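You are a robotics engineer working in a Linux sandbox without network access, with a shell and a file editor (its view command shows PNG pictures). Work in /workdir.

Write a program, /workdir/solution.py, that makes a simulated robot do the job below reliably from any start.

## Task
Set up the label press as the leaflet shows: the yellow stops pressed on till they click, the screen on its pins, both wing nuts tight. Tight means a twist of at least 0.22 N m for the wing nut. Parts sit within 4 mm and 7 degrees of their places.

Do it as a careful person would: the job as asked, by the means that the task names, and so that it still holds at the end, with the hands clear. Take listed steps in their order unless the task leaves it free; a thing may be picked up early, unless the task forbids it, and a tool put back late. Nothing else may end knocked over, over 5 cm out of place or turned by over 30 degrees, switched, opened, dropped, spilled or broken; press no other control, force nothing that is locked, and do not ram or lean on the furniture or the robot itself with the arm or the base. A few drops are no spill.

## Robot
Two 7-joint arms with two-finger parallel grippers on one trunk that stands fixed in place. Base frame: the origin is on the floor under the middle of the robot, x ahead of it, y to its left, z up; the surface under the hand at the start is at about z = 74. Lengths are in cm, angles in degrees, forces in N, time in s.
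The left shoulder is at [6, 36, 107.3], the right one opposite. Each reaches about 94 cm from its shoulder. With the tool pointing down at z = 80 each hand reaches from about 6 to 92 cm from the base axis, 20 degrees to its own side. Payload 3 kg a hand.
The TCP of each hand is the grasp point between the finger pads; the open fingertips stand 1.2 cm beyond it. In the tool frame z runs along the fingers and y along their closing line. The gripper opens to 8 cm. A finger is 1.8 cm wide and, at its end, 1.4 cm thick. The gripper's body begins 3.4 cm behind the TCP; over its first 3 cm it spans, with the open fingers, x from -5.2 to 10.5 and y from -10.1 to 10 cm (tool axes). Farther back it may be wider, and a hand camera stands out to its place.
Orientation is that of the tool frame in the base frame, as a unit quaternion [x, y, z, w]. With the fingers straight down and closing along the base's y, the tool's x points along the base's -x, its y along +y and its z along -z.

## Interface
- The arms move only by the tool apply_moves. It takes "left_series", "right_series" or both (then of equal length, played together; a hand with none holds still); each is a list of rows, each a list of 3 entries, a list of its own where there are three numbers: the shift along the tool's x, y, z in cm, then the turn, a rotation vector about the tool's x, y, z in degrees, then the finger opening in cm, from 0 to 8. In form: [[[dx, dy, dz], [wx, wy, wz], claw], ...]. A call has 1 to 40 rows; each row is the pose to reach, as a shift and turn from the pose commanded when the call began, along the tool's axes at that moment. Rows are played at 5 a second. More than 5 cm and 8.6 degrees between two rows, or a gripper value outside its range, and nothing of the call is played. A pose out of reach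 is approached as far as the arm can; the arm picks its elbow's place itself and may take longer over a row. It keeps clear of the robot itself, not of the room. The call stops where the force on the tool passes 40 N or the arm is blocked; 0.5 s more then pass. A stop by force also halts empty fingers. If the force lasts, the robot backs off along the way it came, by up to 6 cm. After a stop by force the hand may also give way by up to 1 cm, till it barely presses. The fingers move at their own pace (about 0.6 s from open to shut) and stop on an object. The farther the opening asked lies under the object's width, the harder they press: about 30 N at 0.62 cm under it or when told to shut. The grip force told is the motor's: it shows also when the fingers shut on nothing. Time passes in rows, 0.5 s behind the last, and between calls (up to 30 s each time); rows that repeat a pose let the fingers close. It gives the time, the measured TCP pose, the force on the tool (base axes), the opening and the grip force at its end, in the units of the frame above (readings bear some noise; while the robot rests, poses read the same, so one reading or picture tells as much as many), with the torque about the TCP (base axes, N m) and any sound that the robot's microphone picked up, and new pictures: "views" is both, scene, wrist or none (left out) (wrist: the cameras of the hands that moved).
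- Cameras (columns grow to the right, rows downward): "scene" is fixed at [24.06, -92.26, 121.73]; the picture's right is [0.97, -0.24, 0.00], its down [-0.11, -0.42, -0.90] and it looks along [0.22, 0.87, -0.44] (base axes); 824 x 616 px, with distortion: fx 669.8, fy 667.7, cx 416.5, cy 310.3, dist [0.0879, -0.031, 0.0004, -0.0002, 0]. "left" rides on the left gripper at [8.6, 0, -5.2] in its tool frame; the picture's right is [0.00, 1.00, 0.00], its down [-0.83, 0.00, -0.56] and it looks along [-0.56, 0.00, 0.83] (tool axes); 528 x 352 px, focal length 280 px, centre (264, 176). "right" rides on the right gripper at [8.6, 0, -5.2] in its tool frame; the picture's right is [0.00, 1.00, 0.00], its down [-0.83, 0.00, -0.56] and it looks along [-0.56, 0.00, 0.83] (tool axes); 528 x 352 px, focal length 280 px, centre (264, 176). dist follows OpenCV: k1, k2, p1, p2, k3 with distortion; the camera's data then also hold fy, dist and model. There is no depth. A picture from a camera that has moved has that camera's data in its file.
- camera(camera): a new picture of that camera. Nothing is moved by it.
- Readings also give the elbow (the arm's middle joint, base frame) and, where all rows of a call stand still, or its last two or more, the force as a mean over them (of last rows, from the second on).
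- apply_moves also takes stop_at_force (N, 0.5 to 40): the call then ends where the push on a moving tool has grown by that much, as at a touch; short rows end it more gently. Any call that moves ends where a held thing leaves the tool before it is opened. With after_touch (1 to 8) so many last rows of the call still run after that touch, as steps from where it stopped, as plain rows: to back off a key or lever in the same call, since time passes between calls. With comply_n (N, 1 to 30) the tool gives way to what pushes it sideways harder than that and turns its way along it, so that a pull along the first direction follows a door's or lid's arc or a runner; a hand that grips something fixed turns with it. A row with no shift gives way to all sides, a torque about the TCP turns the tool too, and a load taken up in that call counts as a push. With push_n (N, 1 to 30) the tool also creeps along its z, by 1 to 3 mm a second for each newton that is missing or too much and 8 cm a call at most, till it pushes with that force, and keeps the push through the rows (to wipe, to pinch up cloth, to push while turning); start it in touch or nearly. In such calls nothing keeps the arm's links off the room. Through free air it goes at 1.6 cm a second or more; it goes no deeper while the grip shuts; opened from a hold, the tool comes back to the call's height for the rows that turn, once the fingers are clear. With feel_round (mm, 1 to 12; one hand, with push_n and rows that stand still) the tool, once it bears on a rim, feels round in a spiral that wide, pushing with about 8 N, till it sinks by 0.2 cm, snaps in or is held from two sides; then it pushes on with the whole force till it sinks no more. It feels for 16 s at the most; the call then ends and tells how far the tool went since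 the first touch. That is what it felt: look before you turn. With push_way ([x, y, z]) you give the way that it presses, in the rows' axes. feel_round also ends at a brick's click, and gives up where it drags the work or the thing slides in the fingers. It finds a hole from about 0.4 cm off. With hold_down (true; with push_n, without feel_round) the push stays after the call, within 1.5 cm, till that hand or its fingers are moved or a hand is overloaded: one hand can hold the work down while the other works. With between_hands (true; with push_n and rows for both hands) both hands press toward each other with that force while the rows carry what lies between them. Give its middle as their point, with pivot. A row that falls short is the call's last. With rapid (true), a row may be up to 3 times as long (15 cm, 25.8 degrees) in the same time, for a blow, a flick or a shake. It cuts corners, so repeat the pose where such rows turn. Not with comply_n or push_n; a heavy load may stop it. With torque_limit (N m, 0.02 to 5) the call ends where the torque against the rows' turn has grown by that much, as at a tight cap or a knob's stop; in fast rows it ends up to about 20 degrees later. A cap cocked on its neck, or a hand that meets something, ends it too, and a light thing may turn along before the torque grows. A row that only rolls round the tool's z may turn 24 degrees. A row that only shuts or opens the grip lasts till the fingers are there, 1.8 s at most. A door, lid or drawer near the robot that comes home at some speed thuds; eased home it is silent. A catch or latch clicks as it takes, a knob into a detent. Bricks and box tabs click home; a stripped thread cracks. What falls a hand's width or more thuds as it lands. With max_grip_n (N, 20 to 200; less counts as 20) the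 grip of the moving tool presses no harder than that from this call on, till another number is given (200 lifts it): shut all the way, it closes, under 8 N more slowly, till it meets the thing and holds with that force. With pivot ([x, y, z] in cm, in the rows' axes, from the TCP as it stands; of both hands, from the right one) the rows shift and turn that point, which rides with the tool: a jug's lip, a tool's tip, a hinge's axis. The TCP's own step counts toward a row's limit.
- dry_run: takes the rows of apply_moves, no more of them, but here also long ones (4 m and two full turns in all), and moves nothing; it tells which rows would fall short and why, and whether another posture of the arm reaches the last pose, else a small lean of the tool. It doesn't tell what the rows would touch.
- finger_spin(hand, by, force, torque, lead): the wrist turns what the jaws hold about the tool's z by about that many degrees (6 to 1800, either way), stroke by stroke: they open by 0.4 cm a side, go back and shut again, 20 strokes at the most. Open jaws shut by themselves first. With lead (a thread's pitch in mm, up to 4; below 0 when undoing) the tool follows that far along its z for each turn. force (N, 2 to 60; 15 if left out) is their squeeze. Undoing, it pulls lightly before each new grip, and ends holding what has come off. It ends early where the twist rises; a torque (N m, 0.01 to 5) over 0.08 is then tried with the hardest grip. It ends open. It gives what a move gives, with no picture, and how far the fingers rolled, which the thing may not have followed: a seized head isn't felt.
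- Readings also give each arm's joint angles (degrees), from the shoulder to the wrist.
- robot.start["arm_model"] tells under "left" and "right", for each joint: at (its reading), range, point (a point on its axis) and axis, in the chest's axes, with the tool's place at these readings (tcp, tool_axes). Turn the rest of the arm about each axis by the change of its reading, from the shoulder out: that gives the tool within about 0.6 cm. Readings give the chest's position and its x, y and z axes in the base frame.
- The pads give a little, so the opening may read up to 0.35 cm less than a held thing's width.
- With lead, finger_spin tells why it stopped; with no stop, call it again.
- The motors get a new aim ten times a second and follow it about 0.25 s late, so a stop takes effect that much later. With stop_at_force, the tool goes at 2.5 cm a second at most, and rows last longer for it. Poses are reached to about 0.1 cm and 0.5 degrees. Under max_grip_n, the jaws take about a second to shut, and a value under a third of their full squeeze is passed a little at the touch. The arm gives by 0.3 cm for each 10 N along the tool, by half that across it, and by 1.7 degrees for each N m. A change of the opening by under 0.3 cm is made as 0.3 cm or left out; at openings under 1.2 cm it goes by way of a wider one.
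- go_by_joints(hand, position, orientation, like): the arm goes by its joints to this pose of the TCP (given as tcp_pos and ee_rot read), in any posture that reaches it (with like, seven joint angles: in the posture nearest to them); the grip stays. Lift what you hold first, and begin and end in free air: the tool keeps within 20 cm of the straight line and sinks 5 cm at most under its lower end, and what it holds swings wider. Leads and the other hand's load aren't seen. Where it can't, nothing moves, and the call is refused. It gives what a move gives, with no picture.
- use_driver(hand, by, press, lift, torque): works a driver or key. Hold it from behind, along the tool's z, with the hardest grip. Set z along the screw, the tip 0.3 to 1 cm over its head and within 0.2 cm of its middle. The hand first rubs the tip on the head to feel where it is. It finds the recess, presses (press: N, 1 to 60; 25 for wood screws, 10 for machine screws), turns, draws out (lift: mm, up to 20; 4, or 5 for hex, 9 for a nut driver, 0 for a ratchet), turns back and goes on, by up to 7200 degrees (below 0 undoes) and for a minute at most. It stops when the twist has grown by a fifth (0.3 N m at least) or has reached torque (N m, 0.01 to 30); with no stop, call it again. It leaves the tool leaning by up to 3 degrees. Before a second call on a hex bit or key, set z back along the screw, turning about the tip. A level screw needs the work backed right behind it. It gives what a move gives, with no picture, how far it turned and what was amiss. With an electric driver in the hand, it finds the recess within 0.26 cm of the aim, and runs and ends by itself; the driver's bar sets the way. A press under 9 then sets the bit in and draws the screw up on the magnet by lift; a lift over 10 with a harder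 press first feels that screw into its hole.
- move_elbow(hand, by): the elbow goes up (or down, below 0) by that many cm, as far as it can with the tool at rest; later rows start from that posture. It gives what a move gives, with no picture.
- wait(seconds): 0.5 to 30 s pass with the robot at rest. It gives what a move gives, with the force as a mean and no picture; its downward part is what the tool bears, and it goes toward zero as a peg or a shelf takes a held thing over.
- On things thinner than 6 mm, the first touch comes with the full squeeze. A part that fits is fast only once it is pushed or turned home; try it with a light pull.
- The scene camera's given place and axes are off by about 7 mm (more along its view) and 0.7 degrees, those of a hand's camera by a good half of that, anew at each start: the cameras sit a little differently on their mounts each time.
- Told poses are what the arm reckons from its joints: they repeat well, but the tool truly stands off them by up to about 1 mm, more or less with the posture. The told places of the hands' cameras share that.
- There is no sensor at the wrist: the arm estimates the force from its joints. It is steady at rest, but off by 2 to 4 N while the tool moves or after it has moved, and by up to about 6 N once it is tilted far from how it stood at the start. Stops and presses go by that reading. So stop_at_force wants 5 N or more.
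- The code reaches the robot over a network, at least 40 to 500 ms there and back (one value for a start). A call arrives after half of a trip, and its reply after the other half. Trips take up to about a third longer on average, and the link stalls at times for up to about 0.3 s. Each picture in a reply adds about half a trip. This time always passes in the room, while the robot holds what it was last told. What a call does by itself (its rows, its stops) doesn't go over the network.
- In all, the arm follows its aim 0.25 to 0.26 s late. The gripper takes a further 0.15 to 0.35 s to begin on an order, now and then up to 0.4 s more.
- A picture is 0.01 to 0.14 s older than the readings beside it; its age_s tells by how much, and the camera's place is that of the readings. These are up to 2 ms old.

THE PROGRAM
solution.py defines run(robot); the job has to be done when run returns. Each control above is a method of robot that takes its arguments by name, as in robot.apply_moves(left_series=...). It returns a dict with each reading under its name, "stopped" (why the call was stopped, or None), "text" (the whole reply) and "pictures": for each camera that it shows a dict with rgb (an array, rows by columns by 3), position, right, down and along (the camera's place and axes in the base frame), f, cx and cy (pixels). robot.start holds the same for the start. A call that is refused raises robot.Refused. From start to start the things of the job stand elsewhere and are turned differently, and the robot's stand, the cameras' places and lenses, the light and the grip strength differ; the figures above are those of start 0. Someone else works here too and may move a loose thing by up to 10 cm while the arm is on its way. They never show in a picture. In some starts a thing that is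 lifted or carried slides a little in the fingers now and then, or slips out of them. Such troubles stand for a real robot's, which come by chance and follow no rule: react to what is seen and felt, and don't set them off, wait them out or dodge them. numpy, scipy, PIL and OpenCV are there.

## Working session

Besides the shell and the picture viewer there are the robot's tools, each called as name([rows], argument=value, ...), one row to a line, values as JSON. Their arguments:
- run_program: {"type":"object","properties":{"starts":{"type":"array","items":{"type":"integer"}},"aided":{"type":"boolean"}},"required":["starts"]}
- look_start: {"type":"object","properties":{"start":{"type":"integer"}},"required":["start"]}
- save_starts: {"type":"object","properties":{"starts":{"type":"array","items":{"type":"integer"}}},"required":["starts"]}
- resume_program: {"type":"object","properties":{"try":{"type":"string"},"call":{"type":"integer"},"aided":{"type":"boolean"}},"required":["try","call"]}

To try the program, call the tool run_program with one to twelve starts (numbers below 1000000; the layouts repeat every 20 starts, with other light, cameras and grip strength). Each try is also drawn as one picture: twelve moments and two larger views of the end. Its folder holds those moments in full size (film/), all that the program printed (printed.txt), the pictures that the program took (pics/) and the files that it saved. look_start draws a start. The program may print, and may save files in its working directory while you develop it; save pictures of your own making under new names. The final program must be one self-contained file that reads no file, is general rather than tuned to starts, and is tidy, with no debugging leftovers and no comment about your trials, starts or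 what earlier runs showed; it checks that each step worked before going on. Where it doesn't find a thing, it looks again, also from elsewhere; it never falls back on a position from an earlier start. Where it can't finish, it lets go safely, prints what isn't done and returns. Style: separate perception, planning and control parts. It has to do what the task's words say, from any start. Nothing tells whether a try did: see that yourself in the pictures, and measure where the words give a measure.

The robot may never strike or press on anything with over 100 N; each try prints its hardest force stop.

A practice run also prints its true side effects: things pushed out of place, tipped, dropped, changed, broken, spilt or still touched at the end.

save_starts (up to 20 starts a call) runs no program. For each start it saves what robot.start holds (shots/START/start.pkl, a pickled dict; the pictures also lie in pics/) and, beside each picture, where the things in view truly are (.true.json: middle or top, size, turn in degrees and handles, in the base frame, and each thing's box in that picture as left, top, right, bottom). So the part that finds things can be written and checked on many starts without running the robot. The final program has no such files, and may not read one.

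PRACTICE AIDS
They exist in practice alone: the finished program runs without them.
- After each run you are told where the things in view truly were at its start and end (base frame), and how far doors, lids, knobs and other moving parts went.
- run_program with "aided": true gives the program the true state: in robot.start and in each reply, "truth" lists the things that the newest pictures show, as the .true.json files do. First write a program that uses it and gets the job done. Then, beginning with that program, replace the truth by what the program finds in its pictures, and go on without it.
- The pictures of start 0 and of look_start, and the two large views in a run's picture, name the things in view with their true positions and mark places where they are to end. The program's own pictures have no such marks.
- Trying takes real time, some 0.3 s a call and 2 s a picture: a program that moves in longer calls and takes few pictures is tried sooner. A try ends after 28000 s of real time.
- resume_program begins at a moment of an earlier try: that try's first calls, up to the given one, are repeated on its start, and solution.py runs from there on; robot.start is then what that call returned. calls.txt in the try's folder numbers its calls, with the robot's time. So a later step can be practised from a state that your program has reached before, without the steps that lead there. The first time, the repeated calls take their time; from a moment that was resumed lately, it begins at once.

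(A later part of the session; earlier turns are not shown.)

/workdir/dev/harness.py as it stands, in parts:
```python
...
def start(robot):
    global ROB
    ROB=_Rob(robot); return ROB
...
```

```bash
cd /workdir && cat src/34_calibration.py src/35_scene.py src/36_in_hand.py dev/harness.py dev/x_run.py dev/ev.sh dev/load.py dev/offplan.py; ls runs | tail -30
```

```text
# ---- How a camera sits on its hand ----

def small_pose(values):
    return shift(*values[:3]) @ turn(*values[3:])


def pose_error(pose):
    return np.r_[pose[:3, 3], rotation_vector(pose)]


def sight_press(view, press, rough):
    """Where a single view shows the press, or None."""
    for height in (0, -0.7, 0.7, -1.4, 1.4, -2.1, 2.1) if rough else (0,):
        guess = search_pose([view], PRESS, shift(z=height) @ press, freedom(1.8, 1.8, yaw=2.5)) if rough else press
        pose, quality = fit_pose([view], PRESS, guess, freedom(1, 1, 1, 1.5, 1.5), reaches=(7, 5, 3, 2, 2) if rough else (4, 2, 2))
        if quality > 0.6:
            return pose
    return None


def calibrate(camera, views, press):
    """Corrects the camera by its views of the press from many sides. Gives the press's pose, or None if they disagree."""
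    middle = shift(3, 0, 2)
    for rough in (True, False, False):
        poses = [sight_press(view, press, rough) for view in views]
        sightings = [(view.told, inverse(view.pose) @ pose @ middle) for view, pose in zip(views, poses) if pose is not None]
        if len(sightings) < 4:
            return None
        level = flat_pose(*press[:2, 3], TABLE, heading(press[:, 0]))

        def errors(values):
            back, correction = inverse(level @ small_pose(values[6:]) @ middle), small_pose(values[:6])
            misses = [pose_error(back @ told @ correction @ seen) / [0.03, 0.03, 0.03, 0.1, 0.1, 0.07] for told, seen in sightings]
            return np.r_[np.ravel(misses), values / [0.6, 0.6, 1.0, 0.8, 0.8, 0.8, 5, 5, 0.08, 0.1, 0.1, 10]]

        result = least_squares(errors, np.zeros(12), loss="soft_l1", f_scale=1.5)
        camera.correction, press = small_pose(result.x[:6]), level @ small_pose(result.x[6:])
    return press if np.median(np.abs(result.fun)) < 2 else None


# ---- The whole table ----

def hole_evidence(views, shape, pose, blockers):
    """Above 0 where the views show the shape's holes, below 0 where they show none in their places."""
    total = 0.0
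    for view, (x, y, z, radius) in itertools.product(views, shape.rims):
        eye = view.pose[:3, 3]
        way = carry(inverse(pose), eye) - (x, y, z)
        facing = unit(way)[2] * np.sign(z - shape.middle[2])
        points = carry(pose, np.c_[np.vstack([circle(0.45 * radius, 8), circle(1.45 * radius, 8)]) + (x, y), np.full(16, z)])
        pixels, depths = view.project(points)
        if facing < 0.25 or not view.shows(pixels, depths, 2).all():
            continue
        if any(other.hides(carry(inverse(place), points), carry(inverse(place), eye)).any()
               for other, place in [(fingers(view.opening, 0.1), view.tool), *blockers]):
            continue
        light = np.log(ndimage.map_coordinates(view.rgb[..., 1].astype(np.float32), pixels.T[::-1], order=1) + 6)
        darkness = np.median(light[8:]) - light[:8].mean()
        total += (30 * facing / np.linalg.norm(way)) ** 2 * np.clip(darkness / 0.1 - 1, -1, 2)
    return total


def orient(thing, views, blockers):
    """Turns a thing round where its holes show at the other end."""
    shape, reverse = thing.kind.shape, thing.kind.reverse
    if reverse is not None:
        thing.certainty += hole_evidence(views, shape, thing.pose, blockers) - hole_evidence(views, shape, thing.pose @ reverse, blockers)
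        if thing.certainty < 0:
            thing.pose, thing.certainty = thing.pose @ reverse, -thing.certainty


class Scene:
    """The press, the table round it and the things on both."""

    ORDER = (LEAFLETS, SCREENS, BARS, TRAYS, WASHERS, BLOCKS, PLATENS, POTS, SQUEEGEES, WEIGHTS, RESTS, STOPS, NUTS)
    LEVELS = (BOARD_TOP, LEDGE_TOP - 0.1, RAIL_TOP, BAR_TOP)
    SURE = 0.3

    def __init__(self, press):
        self.press, self.things, self.clutter = press, [], []
        self.low, self.high = press[:2, 3] - (26, 68), press[:2, 3] + (52, 68)
        self.edge = rectangle(*zip(self.low, self.high))
        self.bare = np.zeros((0, 2))

    def forget(self, thing):
        self.things = [other for other in self.things if other is not thing]

    def bodies(self, *left_out):
        return [(PRESS, self.press)] + [thing.body for thing in self.things if thing not in left_out]

    def loose(self, kind):
        return [thing for thing in self.things if thing.kind is kind and not thing.fitted]

    def neighbours(self, thing, reach):
        """The loose parts near a thing, the nearest first."""
        gaps = {other: np.linalg.norm(other.middle - thing.middle) - other.kind.shape.radius
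                for other in self.things if other is not thing and other.kind.grips and not other.fitted}
        return [other for other in sorted(gaps, key=gaps.get) if gaps[other] < reach]

    def missing(self, kind):
        return kind.count - sum(thing.kind is kind for thing in self.things)

    def margin(self, point):
        """How far a point lies inside the table's edge."""
        return cv2.pointPolygonTest(self.edge.astype(np.float32), (float(point[0]), float(point[1])), True)

    def read_table(self, views):
        """The table's edge, and the points on it that have bare table all round."""
        chart = Chart(views, self.low, self.high, 0.5)
        bare = (chart.layer("table", TABLE)[0] > 0.6).astype(np.uint8)
        labels = ndimage.label(cv2.morphologyEx(bare, cv2.MORPH_OPEN, np.ones((5, 5))))[0]
        table = labels == np.bincount(labels[labels > 0]).argmax()
        self.edge = cv2.convexHull(chart.points[table].astype(np.float32))[:, 0]
        table = cv2.morphologyEx(bare, cv2.MORPH_CLOSE, np.ones((7, 7)))
        self.bare = chart.points[::4, ::4][cv2.distanceTransform(table, cv2.DIST_L2, 3)[::4, ::4] * chart.cell > 3]

    def read_clutter(self, views):
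        """Whatever else stands tall on the table, as cylinders."""
        chart = Chart(views, self.low, self.high, 0.5, self.bodies())
        filled = np.all([chart.layer("other", TABLE + height)[0] > 0.8 for height in (0, 2, 4)], axis=0)
        chart.keep_within(self.edge, 2)
        filled = cv2.morphologyEx(np.uint8(filled & chart.allowed), cv2.MORPH_OPEN, np.ones((7, 7)))
        outlines = cv2.findContours(filled, cv2.RETR_EXTERNAL, cv2.CHAIN_APPROX_SIMPLE)[0]
        self.clutter = [(Shape([Prism(cv2.convexHull(outline)[:, 0] * chart.cell + self.low, 0, 13)]), shift(z=TABLE))
                        for outline in outlines]

    def detect(self, kind, views, around=None, reach=0.0, supports=()):
        """Adds the things of this kind that are missing and that the views show. True if there was one."""
        low, high = (self.low, self.high) if around is None else (around[:2] - reach, around[:2] + reach)
        beneath = [thing for thing in self.things if (thing.kind, kind) in ((BARS, TRAYS), (TRAYS, WASHERS), (TRAYS, BARS))]
        chart = Chart(views, low, high, 0.5 if kind.shape.radius > 4 else 0.25, [] if supports else self.bodies(*beneath))
        chart.keep_within(self.edge, kind.shape.radius / 4)
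        found = find_things(chart, kind, [TABLE + height for height in supports or kind.supports], self.bodies(), self.missing(kind))
        found = [thing for thing in found if thing.quality > self.SURE
                 and all(shape.distance(carry(inverse(pose), thing.middle)) > 0 for shape, pose in self.bodies(*beneath))]
        for thing in found[:self.missing(kind)]:
            orient(thing, views, self.bodies())
            if kind is WASHERS and beneath:
                thing.pose[:3, :3] = beneath[0].pose[:3, :3]
            self.things.append(thing)
        return bool(found)

    def survey(self, views):
        """Finds everything anew that is not yet fitted."""
        self.things = [thing for thing in self.things if thing.fitted]
        self.read_table(views)
        for kind in self.ORDER:
            if self.missing(kind):
                self.detect(kind, views)
        self.read_clutter(views)


# ---- A thing between the fingers ----

def pose_in_hand(view, shape, guess):
    """Where a view shows a held thing, in the tool frame, and how well. It can only move in the plane of the pads."""
    x, y, z = view.tool[:3, :3].T
    pose, swing = view.tool @ guess, min(12.0, 30 / shape.radius)
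    ways = np.array([np.r_[0.5 * x, 0, 0, 0], np.r_[0.9 * z, 0, 0, 0], np.r_[0, 0, 0, swing * y]])
    ways[2, :3] = np.cross(np.radians(ways[2, 3:]), pose[:3, 3] - view.tool[:3, 3])
    pose, quality = fit_pose([view], shape, search_pose([view], shape, pose, ways), 0.3 * ways, reaches=(4, 3, 2, 2))
    return inverse(view.tool) @ pose, quality
import pickle as _pk, io as _io, os as _os, time as _time
np.set_printoptions(precision=2,suppress=True,linewidth=170)
_NAMED={k:v for k,v in list(globals().items()) if isinstance(v,(Kind,Shape)) or isinstance(v,type) and v.__module__==Arm.__module__}
_IDS={id(v):k for k,v in _NAMED.items()}
class _Rob:
    def __init__(s,r): s._r=r; s.start=r.start; s.Refused=r.Refused; s.n=0; s.truth={}; s.last=r.start
    def __getattr__(s,k):
        f=getattr(s._r,k)
        def g(**kw):
            s.n+=1; d=f(**kw); s.last=d if 'left_tcp_pos' in d else s.last; t=d.get('truth')
            if t: s.truth=t if isinstance(t,list) else t.get('things',[])
            if k=='move_elbow': log('elbow',np.array(d[kw['hand']+'_joint angles']).round())
            if d.get('stopped') and 'as much as was asked' not in d['stopped'] or d.get('heard'): log('  !',k,str(d.get('stopped'))[:130],d.get('heard',''))
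            return d
        return g
_LOG=open('dev.txt','w')
def log(*a): print(f'[{ROB.n}]',*a,file=_LOG,flush=True)
def _flat(o,memo):
    if id(o) in _IDS: return ('N',_IDS[id(o)])
    if isinstance(o,_Rob): return ('R',)
    if isinstance(o,(list,tuple)): return ('L' if isinstance(o,list) else 'T',[_flat(x,memo) for x in o])
    if isinstance(o,dict): return ('D',[(_flat(k,memo),_flat(v,memo)) for k,v in o.items() if k not in('pictures','contrast','masks','rays','weight','finger_cover') ])
    if id(type(o)) in _IDS:
        if id(o) in memo: return ('M',id(o))
        memo[id(o)]=o; return ('O',id(o),_IDS[id(type(o))],_flat(o.__dict__,memo))
    return ('V',o)
def _build(f,memo):
    k=f[0]
    if k=='N': return _NAMED[f[1]]
    if k=='R': return ROB
    if k=='L': return [_build(x,memo) for x in f[1]]
    if k=='T': return tuple(_build(x,memo) for x in f[1])
    if k=='D': return {_build(a,memo):_build(b,memo) for a,b in f[1]}
    if k=='M': return memo[f[1]]
    if k=='O': o=memo[f[1]]=object.__new__(_NAMED[f[2]]); o.__dict__.update(_build(f[3],memo)); return o
    return f[1]
def checkpoint(place,step):
    _pk.dump((step,ROB.n,_flat(place,{})),open(f'state_{ROB.n}.pkl','wb')); log('== checkpoint step',step)
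def restore(path):
    step,ROB.n,f=_pk.load(open(path,'rb')); return _build(f,{}),step
def truth_of(th):
    c=[t for t in ROB.truth if th.kind.name.split()[-1] in t['name'] and 'centre' in t]
    return min(c,key=lambda t:np.linalg.norm(th.middle-t['centre'])) if c else None
def trace(cls,name,after):
    f=getattr(cls,name) if cls else globals()[name]
    def g(*a,**k):
        try: r=f(*a,**k)
        except Setback as e: log(name,'SETBACK',e); raise
        t=after(r,*a,**k)
        if t is not None: log(name,*t)
        return r
    setattr(cls,name,g) if cls else globals().__setitem__(name,g)
def _tool(T): y,l=split_turn(T); return f'{T[:3,3].round(1)} yaw {y:.0f} pitch {l[1]:.0f}'
trace(None,'next_transfer',lambda r,*a,**k:('NONE',) if r is None else (r.thing.kind.name,'ROUGH'*r.take.grip.rough,r.take.arm.side,_tool(r.take.tool),f'c{r.take.cost:.0f} ->',_tool(r.give.tool),f'c{r.give.cost:.0f}','FINAL'*r.final))
def _F(s): return np.array(ROB.last[s.side+'_ft_force'])
trace(Arm,'lower',lambda r,s,g,f,*a,**k:None if f==9 and abs(r)<.15 else (f,f'short {r:.2f}','miss',s.measured[:2,3]-g[:2,3],'F',_F(s)))
trace(Arm,'set_opening',lambda r,s,o,**k:None if o>0 else (round(float(o),2),'gap',s.gap,'grip',ROB.last.get(s.side+'_gripper_force')))
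trace(Workplace,'recheck',lambda r,s,th,v:(th.kind.name,f'q {th.quality:.2f} cert {th.certainty:.1f}',th.middle,(truth_of(th) or {}).get('centre')))
trace(Fitter,'take',lambda r,s,th,h:('in hand off nominal',carry(s.load.pose,th.kind.shape.middle)-carry(inverse(h.grip.pose),th.kind.shape.middle)))
for _n in('mount','set_down','advance','put_away'): trace(Fitter,_n,lambda *a,**k:None)
trace(Fitter,'insert',lambda r,*a,**k:None if r else ('MISSED',))
trace(Workplace,'look_near',lambda r,s,k,a:(k.name,a,r,[t.middle for t in s.scene.loose(k)]))
trace(Workplace,'overlook',lambda r,s:())
def start(robot):
    global ROB
    ROB=_Rob(robot); return ROB
def _travel(f):
    def g(s,poses):
        try: return f(s,poses)
        except Setback:
            log(s.side,'FELL SHORT at',_tool(s.measured),'goal',_tool(poses[-1]),len(poses),'joints',s.joints.round(),s.kinematics.postures([s.measured])[0][0].round()); raise
    return g
Arm.travel=_travel(Arm.travel)
_FITS=[]
def _keep(r,views,shape,pose,ways,blockers=(),*a,**k):
    if _KEEP[0]: _FITS.append((ROB.n,_IDS[id(shape)],[(v.picture,v.opening,v.camera.correction,v.camera.bias,[(_IDS[id(s)],p) for s,p in v.load]) for v in views],pose,r,[(_IDS[id(s)],p) for s,p in blockers]))
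_KEEP=[0]
trace(None,'fit_pose',_keep)
def keep_fits(cls,name):
    f=getattr(cls,name)
    def g(*a,**k):
        _KEEP[0]+=1
        try: return f(*a,**k)
        finally:
            _KEEP[0]-=1
            if not _KEEP[0]:
                with open('fits.pkl','ab') as o:
                    for x in _FITS: _pk.dump(x,o)
                _FITS.clear()
    setattr(cls,name,g)
keep_fits(Fitter,'take'); keep_fits(Fitter,'mount')
def run(robot):
    robot=start(robot)
    if _os.path.exists('/workdir/dev/resume.txt'): place,first=restore(open('/workdir/dev/resume.txt').read().strip())
    else: place=Workplace(robot); place.get_to_know(); first=0
    f=Fitter(place)
    for i,seat in list(enumerate(SEATS))[first:]:
        checkpoint(place,i)
        try: f.install(seat)
        except Setback as e: log('FAILED',e); print('FAILED',i,e); break
    else: log('ALL DONE'); print('ALL DONE')
    place.park()
#!/bin/bash
# notable events of a run
for f in runs/$1*/dev.txt; do echo "## $f"; grep -E "SETBACK|MISSED|FELL|FAILED|look_near|overlook|NONE|ROUGH| ! " $f | grep -v "None snap\|torque grew\|advance SETBACK" | cut -c1-${2:-170} | head -${3:-30}; done
import sys,pickle,glob,json,time
sys.path.insert(0,'/workdir/dev')
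from mont import mont
for _f in sorted(glob.glob('/workdir/src/*.py')): exec(compile(open(_f).read(),_f,'exec'))
np.set_printoptions(precision=3,suppress=True,linewidth=170)
def pic(path):
    d=json.load(open(path+'.json')); d['rgb']=cv2.imread(path+'.png')[:,:,::-1].copy(); return d
def draw(v,items,scale=2,crop=None,colour=(0,255,0)):
    im=cv2.resize(v.rgb[:,:,::-1],None,fx=scale,fy=scale,interpolation=cv2.INTER_CUBIC); pts=[]
    for shape,T in items:
        eye=carry(inverse(T),v.pose[:3,3]); S=shape.outline(eye); S=S[~shape.hides(S[:,:3],eye)]
        p,z=v.project(carry(T,S[:,:3])); p=p[(z>1)&(np.abs(p)<2000).all(1)]; pts.append(p)
        for q in p: cv2.circle(im,tuple(((q+.5)*scale*16-8).astype(int)),16,colour,-1,cv2.LINE_AA,4)
    if crop and len(pts[0]):
        c=((pts[0].min(0)+pts[0].max(0))/2*scale); im=cv2.getRectSubPix(im,(crop,crop),(float(c[0]),float(c[1])))
    return im[::-1,::-1].copy()
def cam0(side):
    c=Camera(); k={'right':(-0.079,0.456,0.051,-0.395,0.003,0.277),'left':(0.078,-0.157,-0.267,0.098,-0.014,0.132)}[side]
    c.correction=shift(*k[:3])@turn(*k[3:]); return c
def ortho(v,T,xs,ys,ppc,grid=1.0):
    """plane z=0 of T; x right, y up"""
    gx,gy=np.meshgrid(np.arange(xs[0],xs[1],1/ppc),np.arange(ys[1],ys[0],-1/ppc))
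    p=v.project(carry(T,np.dstack([gx,gy,0*gx])))[0].astype(np.float32)
    im=cv2.remap(np.ascontiguousarray(v.rgb[:,:,::-1]),p[...,0],p[...,1],cv2.INTER_CUBIC); o=im.copy()
    for x in np.arange(np.ceil(xs[0]),xs[1],grid): c=int(round((x-xs[0])*ppc)); cv2.line(o,(c,0),(c,9999),(255,0,255) if x==0 else (255,255,255),1)
    for y in np.arange(np.ceil(ys[0]),ys[1],grid): c=int(round((ys[1]-y)*ppc)); cv2.line(o,(0,c),(9999,c),(255,0,255) if y==0 else (255,255,255),1)
    return cv2.addWeighted(im,.7,o,.3,0)
def survey(s,run=None):
    f=sorted(glob.glob(f'/workdir/runs/{run or "*"}_start{s}/log.pkl'))[-1]
    log,truth=pickle.load(open(f,'rb')); cams={'left':Camera(),'right':Camera()}; views=[]
    for side,tag,gap,p,_,_ in log:
        v=View(p,cams[side],gap); v.side,v.tag=side,tag; views.append(v)
    for k,c in cams.items(): c.table_colour=table_colour([v for v in views if v.side==k and v.tag=='survey'])
    return views,cams,truth
def classes(v):
    col={'table':(120,60,0),'red':(0,0,255),'wood':(30,90,150),'yellow':(0,255,255),'green':(0,200,0),'pale':(255,255,255),'dark':(255,0,255)}
    return np.clip(sum(m.astype(np.float32)[...,None]*col[k] for k,m in v.masks.items() if k in col),0,255).astype(np.uint8)
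def ready(s):
    views,cams,truth=survey(s); P,c=pickle.load(open('/workdir/dev/calib.pkl','rb'))[s]
    for k in cams: cams[k].correction,cams[k].bias,_=c[k]
    for v in views:
        for k in('finger_cover',): v.__dict__.pop(k,None)
    return views,cams,truth,P
SH={'yellow lay stop':'stop','white platen':'platen','rubber screen rest':'rest','printing screen':'screen','clamp bar':'bar','thick washer':'washer','wing nut':'nut','counterweight':'weight','ink pot':'pot','squeegee':'squeegee'}
def true_pose(t):
    k=SH[t['name']]; x,y,z=t['centre']; a=t['yaw']; f=t['foot_top_z'][0]
    if k=='stop': return flat_pose(x,y,z,a)@turn(x=90)@shift(z=-1.09)
    if k=='nut': return flat_pose(x,y,74.75,a)@turn(x=90)@shift(z=-1.03)
    return flat_pose(x,y,f,a+90)
def fits(run):
    out=[]; f=open(glob.glob(f'/workdir/runs/{run}*/fits.pkl')[0],'rb')
    while True:
        try: n,sh,vs,p0,(p,q),bl=pickle.load(f)
        except EOFError: return out
        views=[]
        for pic_,op,c,b,ld in vs:
            cam=Camera(); cam.correction,cam.bias=c,b; v=View(pic_,cam,op); v.load=[(globals()[s],T) for s,T in ld]; views.append(v)
        out.append(dict(n=n,name=sh,shape=globals()[sh],views=views,start=p0,pose=p,q=q,blockers=[(globals()[s],T) for s,T in bl]))
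exec(open('/workdir/dev/load.py').read())
K={k.name:k for k in Scene.ORDER}
class R: pass
def setup(s):
    P,th,cl,edge,bare=pickle.load(open(f'/tmp/scene{s}.pkl','rb')); sc=Scene(P); sc.edge,sc.bare=edge,bare
    sc.things=[Thing(K[n],T) for n,T in th]; sc.clutter=[(Shape([Prism(c,0,13)]),shift(z=TABLE)) for c in cl]
    r=R(); r.start=pickle.load(open(f'/workdir/shots/{s}/start.pkl','rb'))
    truth=survey(s)[2]
    for t in sc.loose(STOPS):
        tr=min([q for q in truth if 'stop' in q['name']],key=lambda q:np.linalg.norm(t.middle-q['centre']))
        if abs(wrap(heading(t.pose[:,2])-tr['yaw']+90))>90: t.pose=t.pose@STOPS.reverse
    return sc,[Arm(r,'left'),Arm(r,'right')]
if __name__=='__main__':
  for s in map(int,sys.argv[1:]):
    sc,arms=setup(s); o=[]; t0=time.time()
    for seat in SEATS:
        th=sc.loose(seat.kind)[0]; x=seat.kind.name.split()[-1][:3]+':'
        for n in range(6):
            tr=next_transfer(sc,arms,sc.loose(seat.kind),sc.press@seat.pose,[])
            if tr: th=tr.thing; x+='~'*tr.take.grip.rough+(th.kind is not seat.kind)*f'({th.kind.name})'
            if tr is None: x+='NONE'+str(carry(inverse(sc.press),th.middle)[:2].round()); break
            p=split_turn(tr.take.tool)[1][1]
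            x+=tr.take.arm.side[0].upper()+(f'/' if p>5 else '\\' if p<-5 else '')+(f'{tr.take.cost:.0f}' if tr.take.cost>7 else '')+(f'>{tr.give.cost:.0f}' if tr.give.cost>7 else '')
            T=tr.give.tool@inverse(tr.give.grip.pose)
            if tr.final: break
            st=min(seat.kind.stances,key=lambda st:-(st.pose[2,2]*T[2,2]+(1-abs(st.pose[2,2]))*(max(abs(st.pose[2,:2]@T[2,:2]),seat.kind.twins>2)*np.hypot(*T[2,:2]))))
            up=T[2,:3]; ax=np.eye(3)[np.abs(up).argmax()]*np.sign(up[np.abs(up).argmax()])
            if np.abs(up).max()>0.99: w=np.cross(T[:3,:3]@ax,UP); T=twisted(T,np.r_[0,0,0,np.degrees(w)]); T[2,3]+=TABLE-th.kind.shape.bottom(T)
            th.pose=T; sc.things.remove(th); sc.things.insert(0,th)
        th.pose,th.fitted=sc.press@seat.pose,True; o.append(x)
    print(s,*o,f'{time.time()-t0:.0f}s',flush=True)
009_start5
009_start6
009_start7
009_start8
010_start0
010_start12
010_start13
010_start14
010_start15
010_start16
010_start17
010_start18
010_start19
011_start0
012_start12
013_start6
014_start6
015_start6
016_start6
017_start1
017_start6
018_start1
019_start1
020_start1
021_start1
022_start1
023_start1
023_start2
023_start6
023_start9
```

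```bash
cd /workdir && cut -c1-190 runs/023_start1/dev.txt | grep -v "elbow\|checkpoint" | head -150
```

```text
[32] overlook
[60] next_transfer yellow stop  left [ 43.3 -26.5  75.6] yaw 32 pitch 52 c7 -> [ 46.1 -24.8  75.9] yaw -15 pitch -33 c3 
[63] recheck yellow stop q 0.52 cert 0.4 [ 42.79 -26.88  74.68] [42.8, -26.8, 74.7]
[63] next_transfer yellow stop  left [ 42.2 -27.3  75.6] yaw -148 pitch 52 c3 -> [ 46.1 -24.8  75.9] yaw -15 pitch -33 c3 
[66] recheck yellow stop q 0.90 cert 2.4 [ 42.72 -26.9   74.68] [42.8, -26.8, 74.7]
[68] recheck yellow stop q 0.83 cert 2.4 [ 42.72 -26.81  74.68] [42.8, -26.8, 74.7]
[70]   pre-grip q 0.79
[71] lower 5 short 0.01 miss [-0.02  0.01] F [-1.6  0.2 -0.9]
[72] set_opening 0.0 gap 1.3 grip 30.0
[73]   fit-guess [ 0.02 -0.01  0.02] 0.52
[73] take in hand off nominal [-0.01 -0.02  0.05]
[77]   slide [-0.03  0.    0.03] -0.1 0.73 0.88 first [-0.   -0.    0.08] 4.2 gap 0.0
[78] lower 5 short 0.18 miss [ 0.02 -0.02] F [-1.6 -1.3  0.3]
[81] next_transfer yellow stop  left [ 46.9 -25.   75.9] yaw 0 pitch 0 c0 -> [60.   0.7 77.4] yaw -45 pitch 0 c1 FINAL
[83] recheck yellow stop q 0.77 cert 5.2 [ 46.88 -25.01  75.09] [46.8, -25.0, 75.1]
[85]   pre-grip q 0.77
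[86] lower 5 short 0.03 miss [0.02 0.05] F [-0.3 -1.8 -0.1]
[87] set_opening 0.0 gap 1.28 grip 30.0
[88]   fit-guess [-0.05  0.02 -0.  ] 0.69
[88] take in hand off nominal [ 0.01 -0.    0.03]
[90]   slide [ 0.28 -0.   -0.2 ] -2.0 0.72 0.68 first [-0.09  0.    0.02] -0.9 gap 0.0
[92]   slide [ 0.14  0.   -0.13] -2.9 0.72 0.8 first [-0.09  0.    0.02] -0.9 gap 0.0
[92]   press [0.03 0.01 0.03] 0.82
[94] lower 12 short 0.07 miss [ 0.02 -0.01] F [-0.1 -1.3  1.7]
[95]   ! apply_moves None snap
[95] lower 28 short 1.18 miss [ 0.02 -0.05] F [-9.5  3.1 24.1]
[101]   confirm [ 0.06 -0.01  0.02] 0.79
[101] next_transfer yellow stop  left [ 44.9 -32.8  75.6] yaw -69 pitch -32 c3 -> [ 46.2 -28.5  75.9] yaw 150 pitch 53 c3 
[103] recheck yellow stop q 0.71 cert 1.0 [ 45.22 -33.64  74.68] [45.2, -33.5, 74.7]
[105] recheck yellow stop q 0.70 cert 5.0 [ 45.22 -33.25  74.68] [45.2, -33.5, 74.7]
[107]   pre-grip q 0.46
[108] lower 5 short 0.03 miss [0.03 0.06] F [-0.1 -1.9 -0.1]
[109] set_opening 0.0 gap 1.25 grip 29.5
[110]   fit-guess [ 0.08 -0.   -0.05] 0.4
[110] take in hand off nominal [ 0.09  0.01 -0.02]
[113]   slide [ 0.34 -0.   -0.23] -0.3 0.67 0.62 first [-0.29  0.    0.24] 3.3 gap 0.0
[114] lower 5 short 0.55 miss [ 0.01 -0.01] F [-1.3 -3.2  0.8]
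[117] next_transfer yellow stop  left [ 46.9 -29.   75.9] yaw 0 pitch 0 c0 -> [54.   0.7 77.4] yaw -30 pitch 0 c1 FINAL
[120] recheck yellow stop q 0.79 cert 7.8 [ 46.79 -28.98  75.09] [46.8, -29.0, 75.1]
[122]   pre-grip q 0.74
[123] lower 5 short 0.03 miss [ 0.04 -0.03] F [-1.2  0.  -0.7]
[124] set_opening 0.0 gap 1.33 grip 29.6
[125]   fit-guess [ 0.   -0.01  0.  ] 0.55
[125] take in hand off nominal [0.02 0.   0.02]
[127]   slide [ 0.12 -0.   -0.12] -3.2 0.69 0.78 first [-0.14  0.    0.08] -1.2 gap 0.0
[129]   slide [-0.03 -0.    0.  ] -2.1 0.69 0.68 first [-0.14  0.    0.08] -1.2 gap 0.0
[129]   press [ 0.04 -0.    0.04] 0.79
[131] lower 12 short 1.11 miss [ 0.12 -0.09] F [-1.5  0.1  0.3]
[132] lower 12 short 1.10 miss [-0.04  0.02] F [-0.6 -1.1  1.4]
[132] insert MISSED
[134] lower 12 short 0.48 miss [-0.09  0.01] F [-0.1 -0.8 -0.2]
[135] lower 12 short 0.48 miss [0. 0.] F [-0.1 -1.2 -1. ]
[135] insert MISSED
[137] lower 12 short 1.13 miss [0.08 0.03] F [-1.5 -0.3 -0.8]
[138] lower 12 short 1.11 miss [ 0.02 -0.04] F [-1.5 -0.7 -1.6]
[138] insert MISSED
[140] lower 12 short 1.14 miss [-0.03  0.05] F [-1.1 -0.6  0.6]
[141] lower 12 short 1.14 miss [0. 0.] F [-1.6 -0.2  1.2]
[141] insert MISSED
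[143] lower 12 short 1.13 miss [-0.02 -0.06] F [ 0.2 -0.2 -0.2]
[144] lower 12 short 1.13 miss [ 0.01 -0.01] F [ 0.2 -0.5 -0.8]
[144] insert MISSED
[146] lower 12 short 0.44 miss [0.01 0.15] F [ 0.9 -0.9 -0.2]
[147] lower 28 short 1.15 miss [ 0.02 -0.04] F [-0.1 -1.   0.7]
[148]   ! apply_moves None snap
[148] lower 35 short 0.83 miss [0.02 0.01] F [-5.2  6.3 18.3]
[154]   confirm [ 0.11 -0.01 -0.02] 0.75
[154] next_transfer yellow stop  left [ 44.3 -17.1  75.3] yaw 32 pitch 0 c15 -> [ 47.  -29.   75.3] yaw 30 pitch 0 c3 
[156] recheck yellow stop q 0.79 cert 2.4 [ 44.44 -17.22  74.68] [44.3, -17.1, 74.7]
[158] recheck yellow stop q 0.79 cert 2.4 [ 44.38 -17.08  74.68] [44.3, -17.1, 74.7]
[160]   pre-grip q 0.83
[161] lower 5 short -0.03 miss [-0.01 -0.02] F [-1.4 -0.1  0.7]
[162] set_opening 0.0 gap 2.12 grip 29.7
[163]   fit-guess [ 0.03 -0.01 -0.  ] 0.9
[163] take in hand off nominal [ 0.02 -0.01 -0.01]
[165]   slide [-0.02  0.   -0.01] -0.1 0.86 0.83 first [ 0.05 -0.   -0.04] -0.1 gap 0.0
[166] lower 5 short 0.08 miss [ 0.02 -0.03] F [-1.4 -0.5  0.8]
[169] next_transfer yellow stop  right [ 47.4 -29.7  75.6] yaw -61 pitch 52 c4 -> [ 46.4 -29.7  75.9] yaw 45 pitch -33 c3 
[175] recheck yellow stop q 0.86 cert 2.4 [ 46.96 -29.05  74.68] [47.0, -29.0, 74.7]
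[177]   pre-grip q 0.84
[178] lower 5 short 0.02 miss [ 0.02 -0.01] F [ 1.1 -3.  -1.7]
[179] set_opening 0.0 gap 1.3 grip 30.1
[180]   fit-guess [ 0.03 -0.01  0.03] 0.74
[180] take in hand off nominal [ 0.01 -0.04  0.02]
[183]   slide [-0.2  -0.    0.08] -5.8 0.77 0.91 first [ 0.09 -0.   -0.03] 2.8 gap 0.0
[184] lower 5 short 0.15 miss [-0.07  0.01] F [-0.5 -0.5  3. ]
[187] next_transfer yellow stop  right [ 46.8 -29.1  75.9] yaw -0 pitch 0 c0 -> [51.7 -3.  77.4] yaw 0 pitch 0 c1 FINAL
[190] recheck yellow stop q 0.81 cert 5.1 [ 46.77 -29.2   75.09] [46.8, -29.2, 75.1]
[192]   pre-grip q 0.78
[193] lower 5 short 0.02 miss [ 0.   -0.01] F [ 0.8 -2.8  1.3]
[194] set_opening 0.0 gap 1.3 grip 30.4
[195]   fit-guess [ 0.   -0.02 -0.  ] 0.62
[195] take in hand off nominal [0.01 0.   0.02]
[198]   slide [ 0.16 -0.   -0.13] -2.3 0.81 0.88 first [-0.16  0.    0.09] -1.0 gap 0.0
[200]   slide [ 0.1  -0.   -0.07] -1.3 0.81 0.78 first [-0.16  0.    0.09] -1.0 gap 0.0
[200]   press [-0.01 -0.02  0.02] 0.8
[202] lower 12 short 0.14 miss [-0.03  0.02] F [-0.5 -0.1  4. ]
[203]   ! apply_moves None snap
[203] lower 28 short 1.11 miss [0.02 0.01] F [-5.2 -3.9 26.9]
[209]   confirm [0.01 0.01 0.01] 0.79
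[209] next_transfer platen  left [71.8 43.  75.9] yaw 46 pitch 0 c0 -> [57.  -3.  77.4] yaw 0 pitch 0 c1 FINAL
[213] recheck platen q 0.99 cert 0.0 [71.75 43.1  75.  ] [71.8, 43.0, 75.0]
[215]   pre-grip q 0.98
[216] lower 5 short 0.01 miss [-0.04  0.02] F [-0.9 -2.4 -1. ]
[217] set_opening 0.0 gap 5.77 grip 29.8
[218]   fit-guess [-0.01  0.01  0.  ] 0.86
[218] take in hand off nominal [-0.04  0.01 -0.11]
[220]   slide [-0.01  0.    0.01] 0.1 0.92 0.95 first [-0.   -0.    0.01] -0.3 gap 0.0
[222]   slide [-0.    0.    0.01] 0.1 0.92 0.99 first [-0.   -0.    0.01] -0.3 gap 0.0
[222]   press [ 0.02 -0.03  0.02] 0.77
[224] lower 12 short 0.06 miss [0.04 0.02] F [ 0.6 -0.6  0.1]
[230]   confirm [0.06 0.02 0.03] 0.86
[230] next_transfer rubber rest  left [43.3 -3.4 76. ] yaw -0 pitch 0 c0 -> [49.   2.  77.5] yaw 0 pitch 0 c0 FINAL
[232] recheck rubber rest q 0.68 cert 0.0 [43.34 -3.39 75.15] [43.3, -3.4, 75.1]
[234]   pre-grip q 0.65
[235] lower 5 short -0.02 miss [0.07 0.01] F [-0.7 -0.7 -0.6]
[236] set_opening 0.0 gap 1.86 grip 29.9
[237]   fit-guess [0.04 0.03 0.  ] 0.32
[237] take in hand off nominal [ 0.05  0.   -0.07]
[239]   slide [-0.1   0.    0.07] 0.4 0.4 0.37 first [ 0.02 -0.    0.02] -2.2 gap 0.0
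[241]   slide [-0.07  0.    0.06] 0.2 0.4 0.42 first [ 0.02 -0.    0.02] -2.2 gap 0.0
[241]   press [ 0.02 -0.02  0.03] 0.79
[243] lower 12 short -0.03 miss [-0.02  0.07] F [ 0.5 -1.7  0.3]
[249]   confirm [-0.03  0.05 -0.02] 0.61
[249] next_transfer rubber rest  left [ 53.3 -24.1  76. ] yaw -0 pitch 0 c0 -> [49.  -8.  77.5] yaw 0 pitch 0 c0 FINAL
[251] recheck rubber rest q 0.58 cert 0.0 [ 53.38 -24.07  75.15] [53.3, -24.1, 75.1]
[253]   pre-grip q 0.61
[254] lower 5 short 0.02 miss [-0.02 -0.01] F [-0.5 -1.1 -0.3]
[255] set_opening 0.0 gap 1.83 grip 29.4
[256]   fit-guess [-0.    0.01 -0.  ] 0.41
[256] take in hand off nominal [-0.03 -0.    0.02]
[258]   slide [-0.07 -0.    0.05] -0.7 0.47 0.4 first [ 0. -0. -0.] -1.5 gap 0.0
[260]   slide [-0.11  0.    0.09] 0.6 0.47 0.39 first [ 0. -0. -0.] -1.5 gap 0.0
[260]   press [ 0.08 -0.04  0.01] 0.77
[262] lower 12 short 0.05 miss [-0.05  0.01] F [-1.4  0.  -0.4]
[268]   confirm [-0.   -0.01 -0.  ] 0.6
[268] next_transfer screen  left [76.5 23.9 75.9] yaw 89 pitch 0 c0 -> [57.  -9.5 79.7] yaw 0 pitch 0 c0 FINAL
[270] recheck screen q 0.66 cert 8.8 [70.01 24.1  75.  ] [70.0, 24.0, 75.0]
[272]   pre-grip q 0.79
[273] lower 5 short 0.06 miss [0.02 0.05] F [-0.5 -0.6 -0.8]
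[274] set_opening 0.0 gap 1.97 grip 29.7
[275]   fit-guess [ 0.04  0.01 -0.  ] 0.69
[275] take in hand off nominal [0.06 0.01 0.03]
[277]   slide [ 0.  0. -0.] -0.0 0.9 0.82 first [-0.02  0.   -0.05] -0.6 gap 0.0
[279]   slide [ 0.    0.   -0.01] -0.0 0.9 0.82 first [-0.02  0.   -0.05] -0.6 gap 0.0
[279]   press [0.01 0.02 0.07] 0.85
[281] lower 12 short -0.00 miss [ 0.07 -0.04] F [-1.1 -1.3 -0.1]
[287]   confirm [ 0.02 -0.04 -0.01] 0.67
[287] next_transfer clamp bar  right [ 67.8 -26.3  76.5] yaw -86 pitch 0 c0 -> [67.  -3.  81.1] yaw 90 pitch 0 c0 FINAL
[292] recheck clamp bar q 0.77 cert 0.0 [ 67.84 -26.29  75.5 ] [67.9, -26.2, 75.5]
```

```bash
cd /workdir && python3 -c "
import pickle
s=pickle.load(open('shots/1/start.pkl','rb'))
for side in ('left','right'):
    print(side, s['arm_model'][side]['range'], s['arm_model'][side]['at'], s['arm_model'][side]['axis'][6])
"; tail -5 runs/023_start1/calls.txt; cat runs/023_start1/printed.txt | tail; ls runs/023_start1
```

```text
left [[-164.0, 164.0], [-99.0, 99.0], [-164.0, 164.0], [6.0, 174.0], [-164.0, 164.0], [-33.0, 179.0], [-209.0, 119.0]] [17.95, -6.42, 4.93, 123.26, 0.7, 63.06, 22.61] [-0.0006, 0.0016, 1.0]
right [[-164.0, 164.0], [-99.0, 99.0], [-164.0, 164.0], [6.0, 174.0], [-164.0, 164.0], [-33.0, 179.0], [-209.0, 119.0]] [5.4, 1.24, 2.49, 119.44, -0.08, 59.31, 7.91] [0.0003, -0.0003, -1.0]
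612 1243.3 s apply_moves
613 1243.5 s camera
614 1244.5 s apply_moves
615 1250.0 s apply_moves
616 1251.4 s move_elbow
ALL DONE
calls.txt
dev.txt
film
film.png
fits.pkl
pics
printed.txt
solution.py
state_101.pkl
state_154.pkl
state_209.pkl
state_230.pkl
state_249.pkl
state_268.pkl
state_287.pkl
state_310.pkl
state_329.pkl
state_348.pkl
state_429.pkl
state_525.pkl
state_550.pkl
state_569.pkl
state_588.pkl
state_60.pkl
```

```bash
cd /workdir && cut -c1-170 runs/023_start1/dev.txt | grep -v "elbow\|checkpoint\|fit-guess\|pre-grip\|in hand off" | sed -n '128,230p'
```

```text
[316] set_opening 0.0 gap 2.0 grip 30.1
[319]   slide [ 0.15 -0.   -0.12] 2.4 0.78 0.91 first [-0.27  0.    0.21] -2.2 gap 0.0
[321]   slide [ 0.14 -0.   -0.12] 2.5 0.78 0.9 first [-0.27  0.    0.21] -2.2 gap 0.0
[321]   press [-0.    0.    0.01] 0.82
[323] lower 12 short 0.06 miss [0.03 0.03] F [ 1.9 -0.7  1.7]
[329]   confirm [ 0.07  0.05 -0.01] 0.69
[329] next_transfer washer  right [ 67.5 -42.9  76.4] yaw -87 pitch 0 c1 -> [67.  -8.  81.6] yaw 0 pitch 0 c0 FINAL
[331] recheck washer q 0.89 cert 0.0 [ 67.37 -42.96  75.31] [67.4, -42.9, 75.3]
[334] lower 5 short 0.23 miss [ 0.02 -0.05] F [-0.5 -1.2 -0.1]
[335] set_opening 0.0 gap 2.0 grip 29.7
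[338]   slide [ 0.03  0.   -0.04] 1.4 0.74 0.95 first [-0.18  0.    0.13] -1.4 gap 0.0
[340]   slide [ 0.03  0.   -0.04] 1.3 0.74 1.0 first [-0.18  0.    0.13] -1.4 gap 0.0
[340]   press [-0.   -0.04 -0.01] 0.81
[342] lower 12 short 0.09 miss [ 0.02 -0.  ] F [ 1.1 -1.6  0.4]
[348]   confirm [-0.02 -0.03  0.12] 0.73
[348] next_transfer wing nut  right [ 45.4 -47.2  75.6] yaw 145 pitch -32 c4 -> [ 51.8 -27.4  75.9] yaw -30 pitch 53 c3 
[350] recheck wing nut q 0.71 cert 0.0 [ 44.81 -46.73  74.75] [44.8, -46.7, 74.7]
[353] lower 5 short -0.03 miss [ 0.02 -0.01] F [ 0.8 -1.8 -1.8]
[354] set_opening 0.0 gap 3.86 grip 29.8
[358]   slide [-0.1   0.    0.15] 3.8 0.89 0.71 first [ 0.01  0.   -0.04] -1.4 gap 0.0
[359] lower 5 short -0.02 miss [ 0.03 -0.02] F [ 0.8 -3.  -2. ]
[362] next_transfer wing nut  right [ 51.2 -27.1  75.9] yaw -30 pitch -0 c0 -> [67.   2.  82.5] yaw 0 pitch 0 c0 FINAL
[364] recheck wing nut q 0.63 cert 0.0 [ 51.12 -27.1   75.05] [51.2, -27.1, 75.0]
[367] lower 5 short 0.03 miss [-0.03 -0.01] F [ 0.8 -0.9  0.9]
[368] set_opening 0.0 gap 3.89 grip 29.9
[371]   slide [ 0.1  -0.   -0.09] 0.3 0.64 0.57 first [-0.26  0.    0.23] 2.2 gap 0.0
[373]   slide [ 0.07 -0.   -0.06] 0.7 0.64 0.55 first [-0.26  0.    0.23] 2.2 gap 0.0
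[373]   press [-0.01  0.03 -0.  ] 0.76
[375] lower 7 short 0.52 miss [-0.05  0.08] F [ 0.3 -1.   0.7]
[379]   engage None True 0.0 1.8589459181253858
[385]   stroke 0 102 False -68
[389]   stroke 1 100 False -68
[393]   stroke 2 100 False -68
[397]   stroke 3 100 False -68
[401]   stroke 4 100 False -68
[405]   stroke 5 100 False -68
[409]   stroke 6 100 False -68
[413]   stroke 7 100 False -68
[417]   stroke 8 100 False -68
[421]   stroke 9 100 False -68
[425]   ! apply_moves stopped in row 17 (right hand): the torque grew by the amount asked; the commanded pose is now the measured one 
[426]   ! apply_moves stopped in row 5 (right hand): the torque grew by the amount asked; the commanded pose is now the measured one 
[426]   stroke 10 100 True -62
[429] next_transfer wing nut  right [ 77.2 -22.7  75.3] yaw 89 pitch 0 c0 -> [ 57.1 -27.2  75.3] yaw -60 pitch 0 c0 
[431] recheck wing nut q 0.68 cert 0.0 [ 77.22 -22.84  74.75] [77.2, -22.9, 74.7]
[434] lower 5 short 0.04 miss [ 0.03 -0.06] F [ 1.4 -0.9 -0.9]
[435] set_opening 0.0 gap 3.89 grip 30.5
[439]   slide [ 0.01 -0.    0.02] -1.5 0.57 0.61 first [-0.05  0.    0.03] -1.2 gap 0.0
[440] lower 5 short -0.00 miss [-0.01 -0.08] F [ 0.1 -1.2 -1. ]
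[443] next_transfer wing nut  right [ 57.5 -27.9  75.6] yaw -59 pitch 52 c3 -> [ 46.6 -33.7  75.9] yaw 60 pitch -33 c3 
[445] recheck wing nut q 0.59 cert 0.0 [ 57.14 -26.89  74.75] [57.2, -27.0, 74.7]
[448] lower 5 short -0.00 miss [-0.05 -0.02] F [ 1.  -2.1 -1.9]
[449] set_opening 0.0 gap 3.74 grip 30.2
[454]   slide [ 0.26 -0.   -0.27] -0.4 0.73 0.7 first [-0.31  0.    0.31] -2.1 gap 0.0
[455] lower 5 short 0.18 miss [-0.04  0.05] F [ 0.2 -1.8  0.4]
[458] next_transfer wing nut  right [ 46.9 -33.1  75.9] yaw 60 pitch 0 c0 -> [67.  -8.  82.5] yaw 0 pitch 0 c0 FINAL
[460] recheck wing nut q 0.70 cert 0.0 [ 46.92 -33.29  75.05] [46.9, -33.3, 75.0]
[463] lower 5 short 0.02 miss [0.06 0.03] F [ 0.  -1.4  2.3]
[464] set_opening 0.0 gap 3.89 grip 29.7
[467]   slide [-0.13 -0.    0.09] -1.1 0.59 0.48 first [-0.02  0.    0.03] 3.5 gap 0.0
[469]   slide [ 0.11 -0.   -0.09] -1.3 0.59 0.56 first [-0.02  0.    0.03] 3.5 gap 0.0
[469]   press [-0.01  0.01 -0.01] 0.81
[471] lower 7 short 0.51 miss [-0.05  0.09] F [0.4 1.2 0.9]
[475]   engage None True 0.0 1.8666402062483058
[481]   stroke 0 102 False -75
[485]   stroke 1 100 False -75
[489]   stroke 2 100 False -75
[493]   stroke 3 100 False -75
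[497]   stroke 4 100 False -75
[501]   stroke 5 100 False -75
[505]   stroke 6 100 False -75
[509]   stroke 7 100 False -75
[513]   stroke 8 100 False -75
[517]   stroke 9 100 False -75
[521]   ! apply_moves stopped in row 17 (right hand): the torque grew by the amount asked; the commanded pose is now the measured one 
[522]   ! apply_moves stopped in row 5 (right hand): the torque grew by the amount asked; the commanded pose is now the measured one 
[522]   stroke 10 100 True -78
[525] next_transfer counterweight  left [57.7 44.3 75.4] yaw -0 pitch 0 c0 -> [73.6 -3.  80. ] yaw 0 pitch 0 c0 FINAL
[528] right FELL SHORT at [ 39.4 -57.6 102.8] yaw -1 pitch 0 goal [ 40. -58. 103.] yaw -0 pitch -0 27 joints [ 25. -40. -55. 147. -36.  64.  -4.] [-33. -23.  -0. 149.   0
[528] take SETBACK the right arm did not get through
[528] advance SETBACK the right arm did not get through
[528] next_transfer counterweight  left [57.7 44.3 75.4] yaw 30 pitch 0 c0 -> [73.6 -3.  80. ] yaw 0 pitch 0 c0 FINAL
[533] recheck counterweight q 0.56 cert 0.0 [57.59 44.44 74.6 ] [57.7, 44.4, 74.6]
[536] lower 5 short -0.03 miss [-0.05  0.01] F [-0.8 -0.7  0. ]
[537] set_opening 0.0 gap 4.35 grip 30.6
[540]   slide [ 0.01 -0.   -0.01] 0.8 0.53 0.65 first [-0.32  0.    0.1 ] -0.2 gap 0.0
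[542]   slide [ 0.03 -0.   -0.02] 0.4 0.53 0.62 first [-0.32  0.    0.1 ] -0.2 gap 0.0
[542]   press [0.03 0.03 0.  ] 0.79
[544] lower 12 short 0.02 miss [0.04 0.06] F [-0.6 -1.7 -1.3]
[550]   confirm [ 0.07  0.09 -0.12] 0.81
[550] next_transfer counterweight  left [53.5 17.6 75.4] yaw 45 pitch 0 c0 -> [73.6 -3.  81.2] yaw 0 pitch 0 c0 FINAL
[552] recheck counterweight q 0.43 cert 0.0 [53.29 17.62 74.6 ] [53.5, 17.7, 74.6]
[555] lower 5 short -0.02 miss [-0.02  0.  ] F [-0.6 -0.8 -0.6]
[556] set_opening 0.0 gap 4.32 grip 30.4
[559]   slide [-0.16 -0.    0.13] -1.5 0.66 0.59 first [-0.19  0.    0.03] 1.4 gap 0.0
[561]   slide [-0.09  0.    0.08] -1.5 0.66 0.56 first [-0.19  0.    0.03] 1.4 gap 0.0
[561]   press [0.   0.01 0.  ] 0.82
[563] lower 12 short -0.02 miss [0.01 0.03] F [-0.6  0.8 -0.6]
[569]   confirm [ 0.01  0.07 -0.13] 0.76
[569] next_transfer ink pot  left [54.3 25.5 79.4] yaw -0 pitch 0 c0 -> [56.   9.  80.9] yaw -75 pitch 0 c0 FINAL
[571] recheck ink pot q 0.43 cert 0.0 [54.3  25.64 76.83] [54.3, 25.6, 76.8]
[574] lower 5 short -0.00 miss [ 0.02 -0.05] F [-0.7 -0.4  0.5]
[575] set_opening 0.0 gap 5.02 grip 29.8
```

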